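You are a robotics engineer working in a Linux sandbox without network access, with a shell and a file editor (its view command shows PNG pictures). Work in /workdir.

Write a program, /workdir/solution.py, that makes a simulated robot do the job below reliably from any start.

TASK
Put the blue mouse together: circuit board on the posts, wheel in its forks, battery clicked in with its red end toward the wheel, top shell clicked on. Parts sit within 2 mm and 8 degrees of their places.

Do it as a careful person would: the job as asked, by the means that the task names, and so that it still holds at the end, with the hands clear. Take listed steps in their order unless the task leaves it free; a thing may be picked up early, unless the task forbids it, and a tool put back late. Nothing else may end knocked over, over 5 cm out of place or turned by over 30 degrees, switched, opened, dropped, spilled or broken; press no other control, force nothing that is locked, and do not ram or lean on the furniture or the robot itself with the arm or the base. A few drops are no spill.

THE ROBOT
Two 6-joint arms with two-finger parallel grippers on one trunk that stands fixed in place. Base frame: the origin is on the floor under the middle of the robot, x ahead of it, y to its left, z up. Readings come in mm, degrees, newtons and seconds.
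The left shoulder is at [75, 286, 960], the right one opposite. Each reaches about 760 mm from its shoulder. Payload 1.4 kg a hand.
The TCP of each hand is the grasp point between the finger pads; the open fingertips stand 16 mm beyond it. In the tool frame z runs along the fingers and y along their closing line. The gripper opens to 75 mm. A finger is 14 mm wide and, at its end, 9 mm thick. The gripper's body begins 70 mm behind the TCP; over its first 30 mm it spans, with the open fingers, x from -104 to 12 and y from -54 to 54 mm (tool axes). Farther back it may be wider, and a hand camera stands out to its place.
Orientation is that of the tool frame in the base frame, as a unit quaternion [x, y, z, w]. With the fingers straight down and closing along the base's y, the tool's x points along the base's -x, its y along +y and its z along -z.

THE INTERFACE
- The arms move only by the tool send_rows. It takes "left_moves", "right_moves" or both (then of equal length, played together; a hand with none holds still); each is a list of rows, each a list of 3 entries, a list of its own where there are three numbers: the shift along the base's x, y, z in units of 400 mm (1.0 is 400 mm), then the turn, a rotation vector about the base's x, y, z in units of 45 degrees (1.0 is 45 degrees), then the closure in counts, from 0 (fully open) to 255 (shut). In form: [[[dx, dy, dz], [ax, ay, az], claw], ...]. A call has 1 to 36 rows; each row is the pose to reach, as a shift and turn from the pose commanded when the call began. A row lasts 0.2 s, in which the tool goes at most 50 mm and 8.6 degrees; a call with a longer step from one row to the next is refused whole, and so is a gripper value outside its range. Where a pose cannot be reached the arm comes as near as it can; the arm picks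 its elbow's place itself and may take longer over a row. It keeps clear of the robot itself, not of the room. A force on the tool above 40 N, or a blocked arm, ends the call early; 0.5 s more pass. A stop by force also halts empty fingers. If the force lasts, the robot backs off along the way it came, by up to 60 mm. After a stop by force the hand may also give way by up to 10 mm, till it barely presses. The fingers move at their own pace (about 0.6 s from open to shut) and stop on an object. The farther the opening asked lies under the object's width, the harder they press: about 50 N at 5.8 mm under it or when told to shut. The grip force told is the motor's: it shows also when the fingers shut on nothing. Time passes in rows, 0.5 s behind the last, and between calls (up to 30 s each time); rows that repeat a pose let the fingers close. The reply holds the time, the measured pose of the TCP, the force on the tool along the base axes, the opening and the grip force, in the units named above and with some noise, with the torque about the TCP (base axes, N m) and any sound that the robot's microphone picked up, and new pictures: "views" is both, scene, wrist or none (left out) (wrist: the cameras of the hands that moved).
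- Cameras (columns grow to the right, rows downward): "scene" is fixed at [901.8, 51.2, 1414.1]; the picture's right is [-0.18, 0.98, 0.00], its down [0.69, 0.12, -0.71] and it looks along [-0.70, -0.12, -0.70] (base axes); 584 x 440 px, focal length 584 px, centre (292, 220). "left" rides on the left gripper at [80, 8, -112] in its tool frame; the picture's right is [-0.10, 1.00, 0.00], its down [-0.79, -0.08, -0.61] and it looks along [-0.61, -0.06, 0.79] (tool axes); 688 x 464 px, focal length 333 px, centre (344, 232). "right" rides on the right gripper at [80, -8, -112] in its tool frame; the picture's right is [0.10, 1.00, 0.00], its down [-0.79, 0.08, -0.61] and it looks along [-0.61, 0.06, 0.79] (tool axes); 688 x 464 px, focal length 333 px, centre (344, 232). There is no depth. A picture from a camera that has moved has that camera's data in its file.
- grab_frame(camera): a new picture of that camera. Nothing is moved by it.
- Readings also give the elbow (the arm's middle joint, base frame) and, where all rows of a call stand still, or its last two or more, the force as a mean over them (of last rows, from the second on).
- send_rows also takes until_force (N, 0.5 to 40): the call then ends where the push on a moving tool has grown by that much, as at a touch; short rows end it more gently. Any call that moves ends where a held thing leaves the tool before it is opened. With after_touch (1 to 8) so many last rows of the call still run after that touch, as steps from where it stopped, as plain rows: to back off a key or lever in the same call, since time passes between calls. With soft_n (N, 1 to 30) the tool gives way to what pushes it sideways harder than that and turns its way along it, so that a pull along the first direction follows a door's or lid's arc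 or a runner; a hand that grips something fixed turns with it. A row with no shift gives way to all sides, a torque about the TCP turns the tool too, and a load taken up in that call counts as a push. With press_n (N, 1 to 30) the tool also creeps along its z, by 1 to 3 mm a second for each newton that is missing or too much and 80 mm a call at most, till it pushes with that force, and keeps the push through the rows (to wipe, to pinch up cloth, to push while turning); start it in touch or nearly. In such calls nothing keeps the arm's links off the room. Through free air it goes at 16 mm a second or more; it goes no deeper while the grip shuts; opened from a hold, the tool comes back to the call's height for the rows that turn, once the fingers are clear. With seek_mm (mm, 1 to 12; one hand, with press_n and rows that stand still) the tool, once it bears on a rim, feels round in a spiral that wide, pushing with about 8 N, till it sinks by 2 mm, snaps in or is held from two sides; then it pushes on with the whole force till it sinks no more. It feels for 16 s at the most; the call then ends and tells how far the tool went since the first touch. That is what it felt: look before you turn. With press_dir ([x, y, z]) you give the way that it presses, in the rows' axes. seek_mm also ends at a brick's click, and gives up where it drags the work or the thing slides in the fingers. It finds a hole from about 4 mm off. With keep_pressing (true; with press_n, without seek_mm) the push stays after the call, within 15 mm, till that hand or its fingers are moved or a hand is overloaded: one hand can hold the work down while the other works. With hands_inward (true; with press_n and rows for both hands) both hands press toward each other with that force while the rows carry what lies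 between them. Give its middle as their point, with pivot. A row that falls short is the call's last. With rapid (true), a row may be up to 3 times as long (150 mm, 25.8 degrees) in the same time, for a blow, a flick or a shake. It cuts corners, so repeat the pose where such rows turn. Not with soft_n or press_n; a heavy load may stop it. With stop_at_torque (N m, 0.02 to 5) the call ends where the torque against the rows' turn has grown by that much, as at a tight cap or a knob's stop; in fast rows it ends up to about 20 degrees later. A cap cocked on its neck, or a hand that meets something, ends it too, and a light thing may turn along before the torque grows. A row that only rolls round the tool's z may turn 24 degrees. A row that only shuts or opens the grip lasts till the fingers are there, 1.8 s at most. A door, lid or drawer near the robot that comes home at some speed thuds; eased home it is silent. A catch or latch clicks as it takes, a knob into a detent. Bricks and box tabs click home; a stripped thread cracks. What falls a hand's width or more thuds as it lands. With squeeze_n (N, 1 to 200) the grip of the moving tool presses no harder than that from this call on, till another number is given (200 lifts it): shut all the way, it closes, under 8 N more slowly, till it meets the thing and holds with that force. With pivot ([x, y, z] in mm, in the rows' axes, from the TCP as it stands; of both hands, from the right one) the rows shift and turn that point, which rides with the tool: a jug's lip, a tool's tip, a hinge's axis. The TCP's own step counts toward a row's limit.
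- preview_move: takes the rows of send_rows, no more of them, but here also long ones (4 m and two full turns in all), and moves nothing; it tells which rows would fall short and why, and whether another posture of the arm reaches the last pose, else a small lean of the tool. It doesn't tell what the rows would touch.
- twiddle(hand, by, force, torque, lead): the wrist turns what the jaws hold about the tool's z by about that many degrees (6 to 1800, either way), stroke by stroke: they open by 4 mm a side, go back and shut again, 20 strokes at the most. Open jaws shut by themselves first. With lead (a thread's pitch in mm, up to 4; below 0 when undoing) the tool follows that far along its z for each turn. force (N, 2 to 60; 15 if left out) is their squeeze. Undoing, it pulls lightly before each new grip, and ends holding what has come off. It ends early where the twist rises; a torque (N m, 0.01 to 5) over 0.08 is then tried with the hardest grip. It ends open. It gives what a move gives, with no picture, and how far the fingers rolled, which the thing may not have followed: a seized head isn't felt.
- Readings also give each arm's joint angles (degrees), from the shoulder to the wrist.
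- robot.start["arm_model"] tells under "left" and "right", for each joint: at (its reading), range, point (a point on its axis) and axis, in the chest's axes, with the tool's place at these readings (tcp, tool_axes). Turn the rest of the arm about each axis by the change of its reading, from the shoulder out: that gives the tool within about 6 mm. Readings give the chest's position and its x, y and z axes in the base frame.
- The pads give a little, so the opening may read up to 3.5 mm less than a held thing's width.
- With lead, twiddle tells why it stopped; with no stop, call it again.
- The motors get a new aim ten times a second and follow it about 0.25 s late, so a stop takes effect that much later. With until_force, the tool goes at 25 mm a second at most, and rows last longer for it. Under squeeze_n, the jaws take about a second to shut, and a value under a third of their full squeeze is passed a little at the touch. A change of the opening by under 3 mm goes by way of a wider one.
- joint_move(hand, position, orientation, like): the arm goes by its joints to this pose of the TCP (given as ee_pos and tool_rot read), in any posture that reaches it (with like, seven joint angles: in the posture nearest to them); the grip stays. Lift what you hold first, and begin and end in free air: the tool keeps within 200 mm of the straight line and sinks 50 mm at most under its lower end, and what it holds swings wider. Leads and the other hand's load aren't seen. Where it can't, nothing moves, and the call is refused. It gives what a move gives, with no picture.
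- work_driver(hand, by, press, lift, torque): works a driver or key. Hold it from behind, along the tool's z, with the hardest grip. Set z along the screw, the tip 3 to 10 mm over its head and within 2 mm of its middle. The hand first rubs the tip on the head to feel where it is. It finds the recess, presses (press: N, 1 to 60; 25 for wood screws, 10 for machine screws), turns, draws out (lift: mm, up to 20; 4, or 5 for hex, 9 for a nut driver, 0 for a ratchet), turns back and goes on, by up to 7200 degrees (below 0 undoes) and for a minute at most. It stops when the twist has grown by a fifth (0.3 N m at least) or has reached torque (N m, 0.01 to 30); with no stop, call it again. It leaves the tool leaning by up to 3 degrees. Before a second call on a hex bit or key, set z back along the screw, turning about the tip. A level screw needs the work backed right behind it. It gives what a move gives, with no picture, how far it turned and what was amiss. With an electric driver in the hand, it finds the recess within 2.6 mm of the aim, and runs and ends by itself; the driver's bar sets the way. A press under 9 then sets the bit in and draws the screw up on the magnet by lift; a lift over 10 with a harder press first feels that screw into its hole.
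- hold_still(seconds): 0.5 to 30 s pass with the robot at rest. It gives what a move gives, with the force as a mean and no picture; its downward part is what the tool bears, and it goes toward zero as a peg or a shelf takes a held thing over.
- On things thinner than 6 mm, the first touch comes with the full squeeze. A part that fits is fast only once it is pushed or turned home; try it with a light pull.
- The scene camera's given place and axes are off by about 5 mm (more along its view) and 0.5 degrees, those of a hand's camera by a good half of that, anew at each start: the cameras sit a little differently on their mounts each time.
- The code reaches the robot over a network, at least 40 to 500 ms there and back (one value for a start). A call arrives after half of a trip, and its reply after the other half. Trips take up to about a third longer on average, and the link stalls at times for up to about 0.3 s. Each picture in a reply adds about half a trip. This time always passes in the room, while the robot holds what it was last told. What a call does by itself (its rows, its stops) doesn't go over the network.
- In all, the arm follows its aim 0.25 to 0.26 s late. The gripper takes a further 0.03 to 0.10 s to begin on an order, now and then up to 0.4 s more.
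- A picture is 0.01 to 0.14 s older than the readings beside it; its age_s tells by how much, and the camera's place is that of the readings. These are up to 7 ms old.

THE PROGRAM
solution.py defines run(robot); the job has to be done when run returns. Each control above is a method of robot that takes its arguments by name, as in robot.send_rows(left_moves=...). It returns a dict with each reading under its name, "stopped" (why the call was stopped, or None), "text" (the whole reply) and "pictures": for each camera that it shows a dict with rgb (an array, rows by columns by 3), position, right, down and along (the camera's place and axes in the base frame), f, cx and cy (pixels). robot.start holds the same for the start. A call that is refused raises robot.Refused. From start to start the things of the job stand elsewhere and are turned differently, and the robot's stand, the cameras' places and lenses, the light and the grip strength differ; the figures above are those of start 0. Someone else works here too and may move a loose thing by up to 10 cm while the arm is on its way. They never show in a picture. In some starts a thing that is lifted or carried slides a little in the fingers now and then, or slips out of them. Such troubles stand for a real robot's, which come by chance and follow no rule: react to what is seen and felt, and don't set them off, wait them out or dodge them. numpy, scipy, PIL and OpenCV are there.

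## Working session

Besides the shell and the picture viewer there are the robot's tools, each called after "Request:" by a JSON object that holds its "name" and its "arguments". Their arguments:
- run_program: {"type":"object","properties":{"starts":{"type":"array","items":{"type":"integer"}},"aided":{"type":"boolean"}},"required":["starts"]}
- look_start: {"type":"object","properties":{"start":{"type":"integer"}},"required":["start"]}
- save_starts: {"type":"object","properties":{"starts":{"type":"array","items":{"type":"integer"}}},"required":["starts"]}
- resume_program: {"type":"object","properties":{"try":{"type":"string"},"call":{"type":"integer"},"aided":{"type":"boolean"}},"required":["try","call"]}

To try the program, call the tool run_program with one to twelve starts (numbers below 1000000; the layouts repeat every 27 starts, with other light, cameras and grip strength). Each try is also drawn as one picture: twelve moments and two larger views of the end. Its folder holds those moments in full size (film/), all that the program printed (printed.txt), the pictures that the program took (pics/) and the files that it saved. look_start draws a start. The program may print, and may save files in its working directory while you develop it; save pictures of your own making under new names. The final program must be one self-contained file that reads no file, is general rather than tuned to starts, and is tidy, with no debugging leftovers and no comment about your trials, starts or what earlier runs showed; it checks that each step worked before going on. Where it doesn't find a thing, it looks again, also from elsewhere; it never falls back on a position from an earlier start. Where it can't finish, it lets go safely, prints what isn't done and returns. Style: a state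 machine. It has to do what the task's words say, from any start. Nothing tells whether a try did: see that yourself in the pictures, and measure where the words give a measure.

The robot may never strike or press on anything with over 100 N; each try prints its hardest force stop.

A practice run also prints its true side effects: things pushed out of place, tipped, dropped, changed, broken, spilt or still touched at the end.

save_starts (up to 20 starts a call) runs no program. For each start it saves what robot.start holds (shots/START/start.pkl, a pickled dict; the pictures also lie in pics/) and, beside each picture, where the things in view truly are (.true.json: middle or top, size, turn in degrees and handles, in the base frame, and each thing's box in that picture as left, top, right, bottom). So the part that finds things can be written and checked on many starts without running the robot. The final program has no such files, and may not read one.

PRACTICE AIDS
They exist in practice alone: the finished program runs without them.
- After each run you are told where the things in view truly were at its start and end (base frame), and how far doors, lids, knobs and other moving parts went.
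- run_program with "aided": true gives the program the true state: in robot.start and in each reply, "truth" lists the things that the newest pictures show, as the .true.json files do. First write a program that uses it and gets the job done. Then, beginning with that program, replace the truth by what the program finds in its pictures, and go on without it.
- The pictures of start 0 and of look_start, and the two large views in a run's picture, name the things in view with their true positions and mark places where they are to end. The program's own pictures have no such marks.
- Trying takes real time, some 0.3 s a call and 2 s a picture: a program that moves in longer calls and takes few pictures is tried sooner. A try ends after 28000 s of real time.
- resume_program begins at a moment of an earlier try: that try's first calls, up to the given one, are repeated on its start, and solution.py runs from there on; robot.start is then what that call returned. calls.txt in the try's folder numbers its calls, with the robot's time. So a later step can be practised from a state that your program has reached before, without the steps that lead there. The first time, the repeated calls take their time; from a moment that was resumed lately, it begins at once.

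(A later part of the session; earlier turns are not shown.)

```bash
cd /workdir; cat src/d_vision.py; cat dev/shapes.py
```

```text
# ---------------------------------------------------------------- fitting models to pictures

BACKGROUND = np.array([165.0, 165.0, 155.0])


class Picture:
    """One camera picture. Its frame is the camera's pose: x right, y down, z along the view."""

    def __init__(self, data):
        self.rgb = np.ascontiguousarray(data["rgb"])
        self.smooth = cv2.GaussianBlur(self.rgb.astype(np.float32), (0, 0), 0.6)
        axes = np.c_[data["right"], data["down"], data["along"]]
        self.frame = pose(data["position"], Rotation.from_matrix(axes).as_matrix())
        self.focal = float(data["f"])
        self.centre = np.array([data["cx"], data["cy"]], float) - 0.5
        self.size = np.array(self.rgb.shape[1::-1])

    def project(self, points):
        """Pixels of points that are given in the camera's axes."""
        return points[..., :2] / np.maximum(points[..., 2:], 1.0) * self.focal + self.centre

    def ray(self, pixels):
        flat = (np.asarray(pixels, float) - self.centre) / self.focal
        return np.concatenate([flat, np.ones(flat.shape[:-1] + (1,))], -1)

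    def contains(self, pixels, margin=2):
        return ((pixels > margin) & (pixels < self.size - 1 - margin)).all(-1)

    def read(self, pixels):
        grid = np.float32(pixels).reshape(len(pixels), -1, 2)
        found = cv2.remap(self.smooth, grid, None, cv2.INTER_LINEAR, borderMode=cv2.BORDER_REPLICATE)
        return found.reshape(pixels.shape[:-1] + (3,))


class Drawing:
    """What a picture should show of some models, each at a pose in the camera's axes."""

    def __init__(self, picture, placed):
        self.picture = picture
        up = picture.frame[2, :3]
        corners, normals, colours, owners = [], [], [], []
        for index, (model, frame) in enumerate(placed):
            points = apply(frame, model.points)[model.faces]
            normal = model.normals @ frame[:3, :3].T
            shown = ((points[:, 0] * normal).sum(1) < 0) & (points[:, :, 2].min(1) > 5)
            light = 0.6 + 0.4 * np.clip(normal[shown] @ up, 0, 1)
            corners.append(points[shown])
            normals.append(normal[shown])
            colours.append(model.colours[shown] * light[:, None])
            owners.append(np.full(shown.sum(), index))
        corners, self.normals = np.concatenate(corners), np.concatenate(normals)
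        self.colours = np.vstack(colours + [BACKGROUND])
        self.owners = np.concatenate(owners + [[-1]])
        self.offsets = (corners[:, 0] * self.normals).sum(1)
        self.flat = picture.project(corners)
        self.low, self.high = self.flat.min(1), self.flat.max(1)

    def cast(self, pixels):
        """The nearest face at each pixel (-1 for none) and its depth."""
        u, v = pixels[:, :1], pixels[:, 1:]
        row, face = np.nonzero((u >= self.low[:, 0]) & (u <= self.high[:, 0])
                               & (v >= self.low[:, 1]) & (v <= self.high[:, 1]))
        a = self.flat[face] - pixels[row, None]
        b = np.roll(a, 1, axis=1)
        inside = (a[..., 0] * b[..., 1] - a[..., 1] * b[..., 0] >= 0).all(1)
        row, face = row[inside], face[inside]
        depth = self.offsets[face] / (self.picture.ray(pixels[row]) * self.normals[face]).sum(1)
        order = np.argsort(-depth)
        faces, depths = np.full(len(pixels), -1), np.full(len(pixels), np.inf)
        faces[row[order]], depths[row[order]] = face[order], depth[order]
        return faces, depths


class Edges:
    """Points on a model's visible edges, with the colour step that each should show."""

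    def __init__(self, picture, model, frame, others=(), spacing=2.5, least=10.0):
        points = apply(frame, model.points)
        facing = ((points[model.faces[:, 0]] * (model.normals @ frame[:3, :3].T)).sum(1) < 0)[model.sides]
        ends = model.edges[(facing[:, 0] != facing[:, 1]) | (facing[:, 0] & model.sharp)]
        is_seam = np.r_[np.zeros(len(ends), bool), np.ones(len(model.lines), bool)]
        ends = np.vstack([ends, model.lines])
        flat = picture.project(points)
        along = flat[ends[:, 1]] - flat[ends[:, 0]]
        length = np.minimum(np.linalg.norm(along, axis=1), 1000) * (points[ends, 2].min(1) > 5)
        counts = np.diff(np.round(np.r_[0, np.cumsum(length)] / spacing)).astype(int)
        edge = np.repeat(np.arange(len(ends)), counts)
        share = (np.arange(len(edge)) - (np.cumsum(counts) - counts)[edge] + 0.5) / counts[edge]
        ends, is_seam = ends[edge], is_seam[edge]
        own = model.points[ends[:, 0]] * (1 - share[:, None]) + model.points[ends[:, 1]] * share[:, None]
        seen = apply(frame, own)
        pixels = picture.project(seen)
        normals = unit(along[edge][:, ::-1] * (-1, 1))
        drawing = Drawing(picture, [(model, frame), *others])
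        behind, depth_behind = drawing.cast(pixels - 0.35 * normals)
        ahead, depth_ahead = drawing.cast(pixels + 0.35 * normals)
        step = drawing.colours[ahead] - drawing.colours[behind]
        step[is_seam] = -0.5 * drawing.colours[ahead[is_seam]]
        contrast = np.linalg.norm(step, axis=1)
        slack = np.where(is_seam, 1.5, 0.4)
        keep = picture.contains(pixels) & (contrast > least) & (
            np.maximum(depth_behind, depth_ahead) > seen[:, 2] - slack)
        self.ends, self.share, self.is_seam = ends[keep], share[keep], is_seam[keep]
        self.points, self.pixels, self.normals = own[keep], pixels[keep], normals[keep]
        self.contrast, step = contrast[keep], step[keep]
        tint = step - step.mean(1, keepdims=True)
        tinted = np.clip((np.linalg.norm(tint, axis=1, keepdims=True) - 15) / 25, 0, 1) * ~self.is_seam[:, None]
        self.step = unit(step - 0.75 * tinted * (step - tint))
        self.outline = ((behind < 0) | (ahead < 0))[keep]
        self.picture = picture

    def __len__(self):
        return len(self.points)

    def scan(self, reach):
        """Measures how well the expected step shows across each edge point, every half pixel."""
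        steps = np.arange(-reach - 1.5, reach + 1.6, 0.5)
        across = self.pixels[:, None] + steps[None, :, None] * self.normals[:, None]
        side = self.normals[:, None, ::-1] * (-1, 1)
        colours = sum(self.picture.read(across + k * side) for k in (-1, 0, 1)) / 3
        level = (colours * self.step[:, None]).sum(2)
        slope = level[:, 4:-2] - level[:, 2:-4]
        ridge = level[:, 3:-3] - np.maximum(level[:, :-6], level[:, 6:])
        self.response = np.maximum(np.where(self.is_seam[:, None], ridge, slope), 0)
        self.steps = steps[3:-3]
        left, mid, right = self.response[:, :-2], self.response[:, 1:-1], self.response[:, 2:]
        is_peak = (mid > left) & (mid >= right)
        self.peaks = self.steps[1:-1] + 0.25 * (right - left) / np.maximum(2 * mid - left - right, 1e-6) * is_peak
        expected = 2.0 + 0.08 * self.contrast[:, None]
        self.strength = is_peak * mid ** 2 / (mid ** 2 + expected ** 2)

    def match(self, offsets, spread):
        """For each point, moved by its offset: the miss to the best peak nearby, and a weight."""
        misses = self.peaks - offsets[:, None]
        merit = self.strength ** 2 / (1 + (misses / spread) ** 2) ** 2
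        rows, best = np.arange(len(self)), merit.argmax(1)
        return misses[rows, best], merit[rows, best]

    def linearise(self, frame):
        """Each point's offset across its edge at this pose, and how a nudge changes that."""
        seen = apply(frame, self.points)
        pixels = self.picture.project(seen)
        pull = np.c_[self.normals * self.picture.focal,
                     -((pixels - self.picture.centre) * self.normals).sum(1)] / seen[:, 2:]
        pull = pull @ frame[:3, :3]
        return ((pixels - self.pixels) * self.normals).sum(1), np.c_[pull, np.cross(self.points, pull)]


class Fit:
    """A model's pose in a camera's axes, the share of its edges found, and the pose's information."""

    def __init__(self, frame, score, information, count):
        self.frame, self.score, self.information, self.count = frame, score, information, count


EDGE_NOISE = 1.0


def refine(picture, model, frame, others=(), reaches=(6, 3, 2), prior=None, spacing=2.5):
    """Moves a model from a near pose onto its edges. The prior is (pose, information matrix)."""
    anchor, firmness = prior or (frame, np.diag([1 / 20 ** 2] * 3 + [1 / 0.2 ** 2] * 3))
    for reach in reaches:
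        edges = Edges(picture, model, frame, others, spacing)
        if len(edges) < 12:
            return Fit(frame, 0.0, np.zeros((6, 6)), 0)
        edges.scan(reach + 1)
        for spread in np.geomspace(0.6 * reach, max(0.2 * reach, 0.7), 6):
            offsets, slopes = edges.linearise(frame)
            misses, weights = edges.match(offsets, spread)
            weighted = slopes.T * weights / EDGE_NOISE ** 2
            information = weighted @ slopes
            frame = nudge(frame, np.linalg.solve(information + firmness,
                                                 weighted @ misses + firmness @ difference(frame, anchor)))
    weights = edges.match(edges.linearise(frame)[0], 1.2)[1]
    importance = np.minimum(edges.contrast, 60)
    return Fit(frame, float(weights @ importance / importance.sum()), information, len(edges))


def slide(picture, model, frame, others=(), reach=30, spacing=4.0):
    """Shifts a model across the picture to where its edges show best; gives the pose and a score."""
    edges = Edges(picture, model, frame, others, spacing, least=35.0)
    if len(edges) < 8:
        return frame, 0.0
    if not hasattr(picture, "slopes"):
        soft = cv2.GaussianBlur(picture.smooth, (0, 0), 1.2)
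        picture.slopes = np.pad(np.dstack(np.gradient(soft, axis=(1, 0))), ((100, 100), (100, 100), (0, 0)))
    total = np.zeros((2 * reach + 1, 2 * reach + 1), np.float32)
    solid = ~edges.is_seam
    wanted = np.float32(edges.normals[:, :, None] * edges.step[:, None]).reshape(-1, 6)
    for (u, v), want, contrast in zip(np.round(edges.pixels[solid]).astype(int) + 100, wanted[solid],
                                      edges.contrast[solid]):
        found = picture.slopes[v - reach:v + reach + 1, u - reach:u + reach + 1] @ want
        total += found / (np.abs(found) + 0.06 * contrast + 1)
    v, u = np.unravel_index(total.argmax(), total.shape)
    middle = picture.project(frame[:3, 3])
    before, after = unit(picture.ray([middle, middle + (u - reach, v - reach)]))
    return pose(rot=turn(np.cross(before, after))) @ frame, float(total.max() / max(solid.sum(), 1))


exec(open('/workdir/src/a_geom.py').read()); exec(open('/workdir/src/b_mesh.py').read()); exec(open('/workdir/src/d_vision.py').read())
GREY=(100,106,110); WHITE=(215,215,205); STEEL=(175,172,160); GREEN=(50,100,65); BLACK=(48,48,48); CREAM=(190,180,135); RED=(195,45,45); GOLD=(200,150,50); ORANGE=(215,100,30); BLUE=(45,90,170); PALE=(165,165,160); DARK=(25,30,45)
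OY=np.array([-1,-.965,-.91,-.83,-.72,-.55,-.3,0,.3,.55,.72,.83,.91,.965,1])
LY=np.array([-1,-.92,-.74,-.45,0,.45,.74,.92,1])
P0=dict()

def half_width(y,W,L,n): return W*(1-np.abs(y/L)**n)**(1/n)
P0['base']=dict(ye=58,W=29,L=59.7,n=3.1,zs=7,zl=11,le=55.1,**{f'l{i}':w for i,w in enumerate([12.8,18.8,23.1,25.5,26.1])},s1=50.6,s2=40.7,s3=24.8,lt=1.3,zf=2,
    px=12,py=15,sr=3.3,sz=5,pr=1.5,pz=10.2,tz=12.3,ex=12,e0=40.5,e1=43.5,ez=5,
    wx0=8.4,wx1=9.6,wz=9.7,r0=-49.8,r1=-35,f0=-9.2,f1=5.5,cx=7.3,cz=15.5,cr0=-50.3,cr1=-48.6,cf0=3.5,cf1=5.5,
    plus=-5,pl=4.1,pw=0.9,minus=-40,ml=3.8,mw=0.85)
def base(p):
    m=Model()
    y=OY*p['ye']; o=mirrored(np.c_[half_width(y,p['W'],p['L'],p['n']),y])
    def lip(ins):
        q=np.array([(p['l0']-.4*ins,p['le']-ins),(p['l1']-.85*ins,p['s1']-.5*ins),(p['l2']-ins,p['s2']-.25*ins),(p['l3']-ins,p['s3'])])
        return mirrored(np.vstack([q*(1,-1),[(p['l4']-ins,0)],q[::-1]]))
    l,li=lip(0),lip(p['lt'])
    oi=o*[(29-3.5)/29,(58-3.6)/58]
    m.loft([at_height(o,0),at_height(o,p['zs']),at_height(oi,p['zs']),at_height(oi,1)],GREY)
    m.loft([at_height(l,1.2),at_height(l,p['zl']),at_height(li,p['zl']),at_height(li,p['zf'])],GREY)
    zf=p['zf']
    for s in (-1,1):
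        m.lathe((s*p['px'],p['py'],0),Z,[(p['sr'],zf),(p['sr'],p['sz'])],GREY,12)
        m.lathe((s*p['px'],p['py'],0),Z,[(p['pr'],p['sz']),(p['pr'],p['pz']),(0.3,p['tz'])],[DULL,DULL,STEEL,STEEL],10)
        for a,b in (('r0','r1'),('f0','f1')):
            m.box((s*p['wx0'],s*p['wx1']),(p[a],p[b]),(zf,p['wz']),GREY)
    m.box((-p['ex'],p['ex']),(p['e0'],p['e1']),(zf,p['ez']),GREY)
    m.box((-p['cx'],p['cx']),(p['cr0'],p['cr1']),(zf,p['cz']),[DULL,DULL,STEEL])
    m.box((-p['cx'],p['cx']),(p['cf0'],p['cf1']),(zf,p['cz']),[DULL,DULL,STEEL])
    z=(zf,zf+0.1)
    m.box((-p['pl'],p['pl']),(p['plus']-p['pw'],p['plus']+p['pw']),z,WHITE)
    m.box((-p['pw'],p['pw']),(p['plus']-p['pl'],p['plus']+p['pl']),z,WHITE)
    m.box((-p['ml'],p['ml']),(p['minus']-p['mw'],p['minus']+p['mw']),z,WHITE)
    return m
DULL=(120,120,116)
P0['board']=dict(w=17.3,yb=-18,yf=18,r=2,t=1.6,hx=12,hy=-12,hr=2.1,cw=5.5,c0=-15.5,c1=-7.5,cz=3.6,gy=-11.5,gr=1.6,
   sx0=11,sx1=17,s0=2,s1=15,sz=7.5,bx=14,bw=1.5,b0=10.5,b1=12,bz=8.3,fx0=5,fx1=8.3,fy=5.5,fl=5.3,fz=17.5,nw=1.8,nz=13,vw=3.6,vz=15.5)
def board(p):
    m=Model()
    m.plate([rounded((-p['w'],p['w']),(p['yb'],p['yf']),p['r'])]+[circle(p['hr'],12,(s*p['hx'],p['hy']))[::-1] for s in (-1,1)],(0,p['t']),GREEN)
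    m.box((-p['cw'],p['cw']),(p['c0'],p['c1']),(p['t'],p['cz']),BLACK)
    m.lathe((0,p['gy'],0),Z,[(p['gr'],p['cz']),(p['gr'],p['cz']+.2)],GOLD,12)
    fork=np.array([(-p['fl'],p['t']),(p['fl'],p['t']),(p['fl'],p['nz']),(p['fl'],p['fz']),(p['vw'],p['fz']),(p['nw'],p['vz']),(p['nw'],p['nz']),(-p['nw'],p['nz']),(-p['nw'],p['vz']),(-p['vw'],p['fz']),(-p['fl'],p['fz']),(-p['fl'],p['nz'])])+(p['fy'],0)
    for s in (-1,1):
        m.box((s*p['sx0'],s*p['sx1']),(p['s0'],p['s1']),(p['t'],p['sz']),BLACK)
        m.box((s*p['bx']-p['bw'],s*p['bx']+p['bw']),(p['b0'],p['b1']),(p['sz'],p['bz']),RED)
        m.plate([fork],(s*p['fx0'],s*p['fx1']),CREAM,axes=(1,2,0))
    return m
P0['wheel']=dict(R=12,w=3.5,hr=8.3,hw=4,ar=1.5,al=8.5)
def wheel(p):
    m=Model()
    m.lathe((0,0,0),X,[(p['R'],-p['w']),(p['R'],p['w'])],ORANGE,28)
    for s in (-1,1):
        m.lathe((0,0,0),X,[(p['hr'],s*p['w']),(p['hr'],s*p['hw'])],PALE,20)
        m.lathe((0,0,0),X,[(p['ar'],s*p['hw']),(p['ar'],s*p['al'])],STEEL,10)
    return m
P0['battery']=dict(R=7,y0=-25,y1=10.5,y2=24,nr=2.5,y3=25.3,er=5.8)
def battery(p):
    m=Model()
    m.lathe((0,0,0),Y,[(p['er'],p['y0']-.1),(p['R'],p['y0']),(p['R'],p['y1']),(p['R'],p['y2']),(p['nr'],p['y2']),(p['nr'],p['y3'])],[STEEL,BLACK,BLACK,RED,RED,STEEL,STEEL],24)
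    return m
TY=np.array([-1,-.965,-.91,-.83,-.72,-.55,-.3,0,.3,.55,.72,.83,.91,.965,1])
P0['top']=dict(ye=58,W=29,L=59.7,n=3.1,z0=3,a=2.6,b=2.6,**{f'h{i}':h for i,h in enumerate([10,14,18,21.5,24.5,27,28,27.5,26,23.5,21,18.5,15.5,12,9])},sy=3,sw=4.5,s0=21,s1=44)
def top(p):
    m=Model()
    ys=TY*p['ye']; hs=np.array([p[f'h{i}'] for i in range(len(TY))])
    def hw(y): return half_width(y,p['W'],p['L'],p['n'])
    def height(x,y): return p['z0']+(np.interp(y,ys,hs)-p['z0'])*(1-np.minimum(1,np.abs(x/hw(y)))**p['a'])**(1/p['b'])
    u=np.cos(np.linspace(0,np.pi,21)); u=np.sign(u)*np.abs(u)**0.8
    def section(y):
        x=np.r_[1,u,-1]*hw(y); z=height(x,y); z[[0,-1]]=0
        return np.c_[x,np.full(len(x),y),z]
    m.loft([section(y) for y in ys],BLUE)
    def on(x,y):
        x,y=np.broadcast_arrays(x,y); return np.c_[x,y,height(x,y)]
    m.seam(section(p['sy'])[1:-1])
    m.seam(on(0,np.linspace(p['sy'],p['s0'],4))); m.seam(on(0,np.linspace(p['s1'],p['ye']-1,4)))
    m.loft([on(np.array([-1,1,1,-1])*p['sw'],y)+np.outer([-.3,-.3,.25,.25],Z) for y in np.linspace(p['s0'],p['s1'],5)],DARK)
    return m
BUILD=dict(base=base,board=board,wheel=wheel,battery=battery,top=top)
def draw(pic,model,frame,others=(),s=4,box=None,colour=None):
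    e=Edges(pic,model,frame,others,spacing=1.2)
    if len(e)==0: return np.zeros((50,50,3),np.uint8)
    lo=e.pixels.min(0)-8; hi=e.pixels.max(0)+8
    if box: c=(lo+hi)/2; lo=c-np.array(box)/2/s; hi=c+np.array(box)/2/s
    M=np.array([[s,0,-lo[0]*s],[0,s,-lo[1]*s]])
    im=cv2.warpAffine(pic.rgb[:,:,::-1].copy(),M,tuple(((hi-lo)*s).astype(int)),flags=cv2.INTER_CUBIC)
    im=(255*(im/255.)**0.75).astype(np.uint8)
    e.scan(3); mi,w=e.match(np.zeros(len(e)),1.2)
    for u,ww in zip((e.pixels-lo)*s,w):
        cv2.circle(im,tuple(np.round(u*8).astype(int)),6,(0,255,0) if ww>0.3 else (0,0,255),-1,cv2.LINE_AA,3)
    return im
def bundle(name,p,views,fixed=(),reach=3,spread=1.0,sig=1.0,p0=None,prior=None):
    """views: list of [pic, frame, others]; one Gauss-Newton round."""
    build=BUILD[name]; keys=[k for k in p if k not in fixed]; m=build(p).finish()
    D=np.array([(build({**p,k:p[k]+1e-3}).points-m.points)/1e-3 for k in keys])
    n=len(keys); E=[]
    for v in views:
        e=Edges(v[0],m,v[1],v[2] if len(v)>2 else (),spacing=1.5); e.scan(reach); E.append(e)
    d=np.zeros(n); off0=np.array([p[k]-(p0 or p)[k] for k in keys])
    S=[]
    for e,v in zip(E,views):
        o,J=e.linearise(v[1]); dP=D[:,e.ends[:,0]]*(1-e.share)[None,:,None]+D[:,e.ends[:,1]]*e.share[None,:,None]
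        S.append((np.einsum('knj,nj->nk',dP,J[:,:3]),J))
    x=np.zeros(n+6*len(views))
    for it in range(6):
        H=np.zeros((len(x),len(x))); g=np.zeros(len(x)); tot=[]
        for i,(e,(Js,J)) in enumerate(zip(E,S)):
            idx=np.r_[np.arange(n),n+6*i+np.arange(6)]; A=np.c_[Js,J]
            mi,w=e.match(A@x[idx],spread); tot.append(w.mean())
            H[np.ix_(idx,idx)]+=(A.T*w)@A; g[idx]+=(A.T*w)@mi
        H[:n,:n]+=np.eye(n)/sig**2; g[:n]-=(x[:n]+off0)/sig**2
        H+=np.eye(len(x))*1e-4
        x+=np.linalg.solve(H,g)
    for i,v in enumerate(views): v[1]=nudge(v[1],x[n+6*i:n+6*i+6])
    return {**p,**{k:p[k]+x[i] for i,k in enumerate(keys)}},np.mean(tot)
```

```bash
cd /workdir; cat dev/kin.py dev/explib.py dev/tools.py dev/fit_finger.py dev/fit_all.py dev/calib.py
```

```text
import numpy as np
from scipy.spatial.transform import Rotation as Rot
J6 = [0, 1, 3, 4, 5, 6]
def rotvec(v):
    a = np.linalg.norm(v)
    if a < 1e-12: return np.eye(3)
    x, y, z = v / a
    K = np.array([[0, -z, y], [z, 0, -x], [-y, x, 0]])
    return np.eye(3) + np.sin(a) * K + (1 - np.cos(a)) * K @ K
def logrot(R): return Rot.from_matrix(R).as_rotvec()
class Kin:
    def __init__(s, start, h):
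        m = start['arm_model'][h]
        c = np.array(start['chest position']); A = np.array(start['chest axes']).T
        s.at = np.radians(np.array(m['at'])[J6]); s.rng = np.radians(np.array(m['range'])[J6])
        s.pt = np.array(m['point'])[J6] @ A.T + c
        s.ax = np.array(m['axis'])[J6] @ A.T
        s.ax /= np.linalg.norm(s.ax, axis=1)[:, None]
        s.p0 = A @ np.array(m['tcp']) + c
        s.R0 = Rot.from_matrix(A @ np.array(m['tool_axes']).T).as_matrix()
    def fk(s, q, jac=False):
        R = np.eye(3); t = np.zeros(3); P = []; Ax = []
        for i in range(6):
            P.append(R @ s.pt[i] + t); Ax.append(R @ s.ax[i])
            r = rotvec(s.ax[i] * (q[i] - s.at[i]))
            t = t + R @ (s.pt[i] - r @ s.pt[i]); R = R @ r
        p = R @ s.p0 + t
        if not jac: return p, R @ s.R0
        P = np.array(P); Ax = np.array(Ax)
        return p, R @ s.R0, np.vstack([np.cross(Ax, p - P).T, Ax.T]), P
    def ik(s, p, R, q0, margin=0.0):
        q = np.array(q0, float); W = np.array([1, 1, 1, 300, 300, 300.])
        lo = s.rng[:, 0] + margin; hi = s.rng[:, 1] - margin
        for i in range(60):
            p1, R1, J, _ = s.fk(q, True)
            e = np.r_[p - p1, logrot(R @ R1.T)] * W
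            if np.linalg.norm(e) < 1e-3: break
            J = J * W[:, None]
            dq = np.linalg.solve(J.T @ J + 25 * np.eye(6), J.T @ e)
            dq *= min(1, 0.4 / np.abs(dq).max())
            q = np.clip(q + dq, lo, hi)
        return q, np.linalg.norm(e)
import pickle, time
import numpy as np
from scipy.spatial.transform import Rotation as Rot

DOWN = np.diag([-1.0, 1.0, -1.0])
def rz(d): return Rot.from_euler('z', d, degrees=True).as_matrix()
def ry(d): return Rot.from_euler('y', d, degrees=True).as_matrix()
def rx(d): return Rot.from_euler('x', d, degrees=True).as_matrix()
def rv(R): return np.degrees(Rot.from_matrix(R).as_rotvec())

class Ex:
    def __init__(s, robot):
        s.r = robot; s.last = dict(robot.start); s.claw = {'left': 0, 'right': 0}; s.log = []
        s.truth = {}; s.K = {h: Kin(robot.start, h) for h in ("left", "right")}
        s.note(robot.start, 'start')
    def note(s, rep, tag, **kw):
        s.last.update({k: v for k, v in rep.items() if k != 'pictures'})
        tr = rep.get('truth')
        if tr:
            for t in (tr['things'] if isinstance(tr, dict) and 'things' in tr else tr):
                if isinstance(t, dict): s.truth[t['name']] = t
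        s.log.append(dict(tag=tag, rep=rep, **kw))
        return rep
    def pose(s, h):
        return np.array(s.last[h + '_ee_pos']), Rot.from_quat(s.last[h + '_tool_rot']).as_matrix()
    def rel(s, h, dp, dr=(0, 0, 0), claw=None, step=25, rstep=7, hold=1, tag='', views='none', **kw):
        if claw is not None: s.claw[h] = claw
        dp = np.array(dp, float); dr = np.array(dr, float)
        n = int(max(1, np.ceil(np.linalg.norm(dp) / step), np.ceil(np.linalg.norm(dr) / rstep)))
        n = min(n, 36 - hold)
        rows = [[list(dp * min(1, (i + 1) / n) / 400), list(dr * min(1, (i + 1) / n) / 45), int(s.claw[h])] for i in range(n + hold)]
        rep = s.r.send_rows(**{h + '_moves': rows}, views=views, **kw)
        return s.note(rep, tag, hand=h, dp=dp, dr=dr, kw=kw)
    def goto(s, h, p, R, it=1, **kw):
        for i in range(it):
            p0, R0 = s.pose(h)
            rep = s.rel(h, np.array(p) - p0, rv(R @ R0.T), **kw)
            p1, R1 = s.pose(h)
            print('goto', h, np.round(p, 1), 'err', np.round(p1 - p, 1), np.round(rv(R1 @ R.T), 1), 'F', rep[h + '_contact_force'], rep['stopped'], 'q', rep[h + '_joint angles'], 't', rep['time_s'])
        return rep
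    def pic(s, cam, tag=''):
        rep = s.r.grab_frame(camera=cam)
        return s.note(rep, tag, cam=cam)
    def save(s):
        pickle.dump(s.log, open('log.pkl', 'wb'))
    def q(s, h):
        return np.radians(np.array(s.last[h + '_joint angles'])[J6])
    def solve(s, h, p, R):
        K = s.K[h]; best = None
        for r6 in (-1.4, 0, 1.4):
            q0 = np.array([np.arctan2(p[1] - K.pt[0][1], p[0] - 60) * K.ax[0][2], 0.6, 1.4, 1.0, 1.57, r6])
            q, e = K.ik(p, R, q0, margin=np.radians([5, 5, 20, 4, 5, 4]))
            if e < 0.1: return q
        return None
    def travel(s, h, p, R, hold=2, **kw):
        K = s.K[h]; q1 = s.solve(h, np.array(p, float), R)
        if q1 is None: return None
        for rnd in range(3):
            q0 = s.q(h); p0, R0 = s.pose(h); pa, Ra = K.fk(q0)
            frac = min(1, 2.6 / max(1e-6, np.abs(q1 - q0).max()))
            qe = q0 + (q1 - q0) * frac
            pe = K.fk(qe)[0]
            for n in range(1, 34):
                rows = []; ok = True; pl, Rl = pa, Ra
                for i in range(1, n + 1):
                    pi, Ri = K.fk(q0 + (qe - q0) * i / n)
                    pi[2] = max(pi[2], pa[2] + (pe[2] - pa[2]) * i / n)
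                    if np.linalg.norm(pi - pl) > 40 or np.linalg.norm(rv(Ri @ Rl.T)) > 8: ok = False
                    pl, Rl = pi, Ri
                    rows.append([list((pi - pa) / 400), list(rv(Ri @ Ra.T) / 45), s.claw[h]])
                if ok: break
            rep = s.note(s.r.send_rows(**{h + '_moves': rows + [rows[-1]] * hold}, **kw), 'travel', hand=h, rows=rows)
            if frac == 1: break
        return rep
    def view(s, h, c, yaw, pitch, dist, tag, up=0):
        R = rz(yaw) @ DOWN @ ry(pitch)
        cam = np.array([80, 8 if h == 'left' else -8, -112.])
        al = np.array([-0.61, -0.06 if h == 'left' else 0.06, 0.79])
        dn = np.array([-0.79, 0, -0.61])
        d = al - dn * np.tan(np.radians(up)); d /= np.linalg.norm(d)
        hull = np.array([[0, 45, 16], [0, -45, 16], [-104, 54, -70], [-104, -54, -70], [100, 25, -100], [100, -25, -100.]])
        lim = np.array([812, 812, 850, 850, 825, 825])
        while True:
            p = np.array(c) - R @ (cam + d * dist)
            if ((hull @ R.T + p)[:, 2] >= lim).all(): break
            dist += 3
        if s.solve(h, p, R) is None: print('skip', tag, yaw, pitch); return
        p0, R0 = s.pose(h)
        if np.linalg.norm(rv(R @ R0.T)) > 30 or np.linalg.norm(p - p0) > 60:
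            s.rel(h, [0, 0, max(0, 850 - p0[2])])
            s.travel(h, p + [0, 0, max(0, 850 - p[2])], R)
        s.travel(h, p, R, hold=5)
        s.pic(h, f'{tag}_{yaw}_{pitch}')
import pickle, numpy as np, cv2, glob
def load(run):
    d=glob.glob(f'/workdir/runs/{run}*')[0]
    return pickle.load(open(d+'/log.pkl','rb'))
def pics(log):
    out=[]
    for l in log:
        for c,p in l['rep'].get('pictures',{}).items():
            out.append((l['tag'],c,p))
    return out
def bgr(p): return np.ascontiguousarray(p['rgb'][:,:,::-1])
def proj(p,X):
    X=np.atleast_2d(X)-p['position']
    z=X@p['along']
    return np.stack([p['cx']+p['f']*(X@p['right'])/z,p['cy']+p['f']*(X@p['down'])/z],1)
def crop(im,c,w,h,s,interp=cv2.INTER_CUBIC):
    M=np.array([[s,0,-(c[0]-w/2)*s],[0,s,-(c[1]-h/2)*s]],float)
    return cv2.warpAffine(im,M,(int(w*s),int(h*s)),flags=interp)
def sheet(ims,n,name):
    h=max(i.shape[0] for i in ims); w=max(i.shape[1] for i in ims)
    ims=[cv2.copyMakeBorder(i if i.ndim==3 else cv2.cvtColor(i,cv2.COLOR_GRAY2BGR),0,h-i.shape[0],0,w-i.shape[1],cv2.BORDER_CONSTANT) for i in ims]
    while len(ims)%n: ims.append(np.zeros_like(ims[0]))
    cv2.imwrite(f'/workdir/view/{name}.png',np.vstack([np.hstack(ims[i:i+n]) for i in range(0,len(ims),n)]))
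def label(im,t):
    im=im.copy(); cv2.putText(im,t,(4,16),0,0.55,(0,0,0),3); cv2.putText(im,t,(4,16),0,0.55,(0,255,255),1); return im
from tools import *
from shapes import *
FZ=[16,13,8,0,-10,-25,-45,-68]
FIN=(50,50,50)
p0={}
for i,(xa,xb,ta,tb) in enumerate([(2.5,-2.5,2,2),(3,-4.5,3.5,3),(3.3,-7,5,4),(3.7,-12,7,5),(4.3,-19,10.5,6),(5,-32,17,8),(6,-55,26,10),(8,-90,34,12)]):
    p0.update({f'xa{i}':xa,f'xb{i}':xb,f'ta{i}':ta,f'tb{i}':tb,f'g{i}':0})
def fingers(p,op):
    m=Model()
    for s in (-1,1):
        m.loft([np.array([(p[f'xa{i}'],s*(op/2+p[f'g{i}']),z),(p[f'xa{i}'],s*(op/2+p[f'ta{i}']),z),(p[f'xb{i}'],s*(op/2+p[f'tb{i}']),z),(p[f'xb{i}'],s*(op/2+p[f'g{i}']),z)]) for i,z in enumerate(FZ)],FIN)
    m.box((-100,10),(-54,54),(-100,-70),FIN)
    return m
def mount(h):
    s=1 if h=='left' else -1
    return pose([80,8*s,-112],Rotation.from_matrix(np.array([[-.1*s,1,0],[-.79,-.08*s,-.61],[-.61,-.06*s,.79]]).T).as_matrix())
if __name__=='__main__':
    V=[]
    for run in ('006','005','004','007'):
        last=None
        for l in load(run):
            r=l['rep']
            if 'left_ee_pos' in r: last=r
            for c,pp in r.get('pictures',{}).items():
                if l['tag'].startswith('finger') or (l['tag'] in ('board_-110_20','board_-25_20','board_90_25','wheel_0_25','wheel45','wheel135','other0_38_0','board_60_20')):
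                    V.append((Picture(pp),(run,c),last[c+'_opening']))
    G=sorted({v[1] for v in V}); F={g:inverse(mount(g[1])) for g in G}
    for g in G:
        v=[v for v in V if v[1]==g][0]; F[g],sc=slide(v[0],fingers(p0,v[2]).finish(),F[g],reach=20)
        d=F[g][:3,3]-inverse(mount(g[1]))[:3,3]; F[g]=pose(d)@inverse(mount(g[1]))
    p=dict(p0); keys=[k for k in p if k not in ('g0','g1','g2')]; n=len(keys)
    for it in range(14):
        reach,spread=(12,6) if it<5 else (5,2) if it<9 else (3,1)
        S=[]
        for pic,g,op in V:
            m=fingers(p,op).finish(); e=Edges(pic,m,F[g],spacing=1.5,least=40); e.scan(reach)
            D=np.array([(fingers({**p,k:p[k]+1e-3},op).points-m.points)/1e-3 for k in keys])
            o,J=e.linearise(F[g]); dP=D[:,e.ends[:,0]]*(1-e.share)[None,:,None]+D[:,e.ends[:,1]]*e.share[None,:,None]
            S.append((e,np.c_[np.einsum('knj,nj->nk',dP,J[:,:3]),J],np.r_[np.arange(n),n+6*G.index(g)+np.arange(6)]))
        x=np.zeros(n+6*len(G)); off=np.r_[[p[k]-p0[k] for k in keys],np.concatenate([-difference(F[g],inverse(mount(g[1]))) for g in G])]
        W=np.r_[[1/(2 if k[0]!='g' else .7)**2/(1+int(k[-1])*.3)**2*(30 if k in('xa0','xa1') else 1) for k in keys],np.tile([1/2.5**2]*3+[30/.005**2]*3,len(G))]
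        for j in range(5):
            H=np.diag(W); gg=-W*(x+off)
            for e,A,idx in S:
                mi,w=e.match(A@x[idx],spread); w=w*(e.points[:,2]>-67.5); H[np.ix_(idx,idx)]+=(A.T*w)@A; gg[idx]+=(A.T*w)@mi
            x+=np.linalg.solve(H,gg)
        p={**p,**{k:p[k]+x[i] for i,k in enumerate(keys)}}
        for i,g in enumerate(G): F[g]=nudge(F[g],x[n+6*i:n+6*i+6])
    for i,z in enumerate(FZ): print(z,[round(float(p[k+str(i)]),1) for k in ('xa','xb','ta','tb','g')])
    for g in G: print(g,np.round(difference(inverse(mount(g[1])),F[g])*[1,1,1,57,57,57],2))
    pickle.dump(p,open('finger.pkl','wb'))
    ims=[]
    for i in (2,5,7,12):
        pic,g,op=V[i]; im=cv2.resize((255*(pic.rgb[:,:,::-1]/255.)**.6).astype(np.uint8),None,fx=2.4,fy=2.4,interpolation=cv2.INTER_CUBIC)
        e=Edges(pic,fingers(p,op).finish(),F[g],spacing=2,least=40)
        for u in (e.pixels+.5)*2.4-.5: cv2.circle(im,tuple(np.round(u*8).astype(int)),7,(0,255,0),-1,cv2.LINE_AA,3)
        ims.append(im[400:900,400:1280])
    sheet(ims,2,'w')
from tools import *
from shapes import *
import sys
name=sys.argv[1]
views=[]; tags=[]
m=BUILD[name](P0[name]).finish()
W={'005':dict(base=[380,250,764],wheel=[310,285,777],battery=[452,250,771],top=[515,250,764],board=[256,269,769]),
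   '004':dict(base=[375,-21,764],wheel=[350,53,777],battery=[425,-72,771],top=[470,-117,764])}
for run in W:
    if name not in W[run]: continue
    T=pose(W[run][name],turn(-45*DEG*Z*(run=='004')))
    if name=='board': T=pose([256,269,769],turn(27*DEG*Z)@turn(-13*DEG*X))
    for t,c,p in pics(load(run)):
        if t.startswith(name) or (name=='battery' and t.startswith('top') and run=='005'):
            pic=Picture(p); f,sc=slide(pic,m,inverse(pic.frame)@T,reach=45)
            r=refine(pic,m,f,reaches=(8,5,3,3,2),prior=(f,np.diag([1/15**2]*3+[1/.04**2]*3))); print(t,round(sc,2),round(r.score,2),r.count,np.round(difference(T,pic.frame@r.frame)*[1,1,1,57,57,57],1))
            views.append([pic,r.frame]); tags.append(t)
p=dict(P0[name])
fixed=dict(base=('ye','zf'),board=('yb','yf','t'),wheel=('R',),battery=('y0','y2'),top=('ye','W','L','n'))[name]
for it in range(10):
    p,sc=bundle(name,p,views,fixed=fixed,reach=4,spread=2 if it<5 else 1,sig=1.5,p0=P0[name])
    m=BUILD[name](p).finish()
    if it in (3,6):
        for v in views: v[1]=refine(v[0],m,v[1],reaches=(6,3,2),prior=(v[1],np.diag([1/15**2]*3+[1/.04**2]*3))).frame
print(sc,{k:round(float(v),2) for k,v in p.items()})
pickle.dump((p,[(t,v[0].frame,v[1]) for t,v in zip(tags,views)]),open(name+'.pkl','wb'))
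s=dict(base=2,board=4.5,wheel=6,battery=4,top=2)[name]
sheet([draw(v[0],m,v[1],s=s,box=(560,480)) for v in [views[int(i)] for i in sys.argv[2:]] or views[:6]],3,name)
from tools import *
from shapes import *
from kin import Kin,J6
from scipy.optimize import least_squares
np.set_printoptions(precision=2,suppress=True,linewidth=170)
# nominal mount
for h in ('left','right'):
    M=[]
    for i in range(27):
        s=pickle.load(open(f'../shots/{i}/start.pkl','rb')); pic=Picture(s['pictures'][h]); T=pose(s[h+'_ee_pos'],Rotation.from_quat(s[h+'_tool_rot']).as_matrix())
        m=inverse(T)@pic.frame; M.append(np.r_[m[:3,3],np.degrees(turn_vector(m[:3,:3]))])
    M=np.array(M); print(h,M.mean(0),M.std(0)); globals()['M'+h]=pose(M.mean(0)[:3],turn(np.radians(M.mean(0)[3:])))
vb=pickle.load(open('base.pkl','rb'))[1]; vt=pickle.load(open('top.pkl','rb'))[1]
for run,h,sel,Tb in (('005','left',lambda t:'_' in t,pose([380,250,764])),('004','right',lambda t:'_' not in t,pose([375,-21,764],turn(-45*DEG*Z)))):
    st=load(run)[0]['rep']; K=Kin(st,h); Mo=globals()['M'+h]; obs=[]
    for V,T in ((vb,Tb),(vt,Tb@pose([135,0,0]))):
        for t,cam,f in V:
            if not sel(t): continue
            tool=cam@inverse(Mo); best=min((K.ik(tool[:3,3],tool[:3,:3],[0,.6,1.4,1,1.57,r]) for r in (-1.4,0,1.4)),key=lambda x:x[1])
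            obs.append((t,best[0],f,T))
    def res(x,use):
        out=[]
        for t,q,f,T in obs:
            p,R,J,P=K.fk(q,True)
            def lever(i,pt): return np.cross(pt-P[i],[0,0,-1])@J[3:,i]/300
            g=p+R@[-44,0,-110]
            tau=np.array([0,lever(1,g)+.8*lever(1,P[3])+.8*lever(1,P[2]),lever(2,g)+.8*lever(2,P[3]),lever(3,g),lever(4,g),0])
            p,R=K.fk(q+x[:6]*DEG+use*tau*DEG*np.r_[0,x[12:16],0])
            d=difference(nudge(pose(p,R)@Mo,x[6:12]*[1,1,1,DEG,DEG,DEG])@f,T); out.append(d*[1,1,1,57.3,57.3,57.3])
        return np.array(out)
    for use in (0,1):
        r=least_squares(lambda x:np.r_[(res(x,use)*[1,1,.7,1,1,2]).ravel(),x/np.r_[[4]*6,[3]*3,[.3]*3,[3]*4]],np.zeros(16),loss='soft_l1')
        print(run,use,r.x,'rms',np.sqrt((res(r.x,use)**2).mean(0)))
    for o,d in zip(obs,res(r.x,1)): print('%14s'%o[0],d,np.degrees(o[1]))
```

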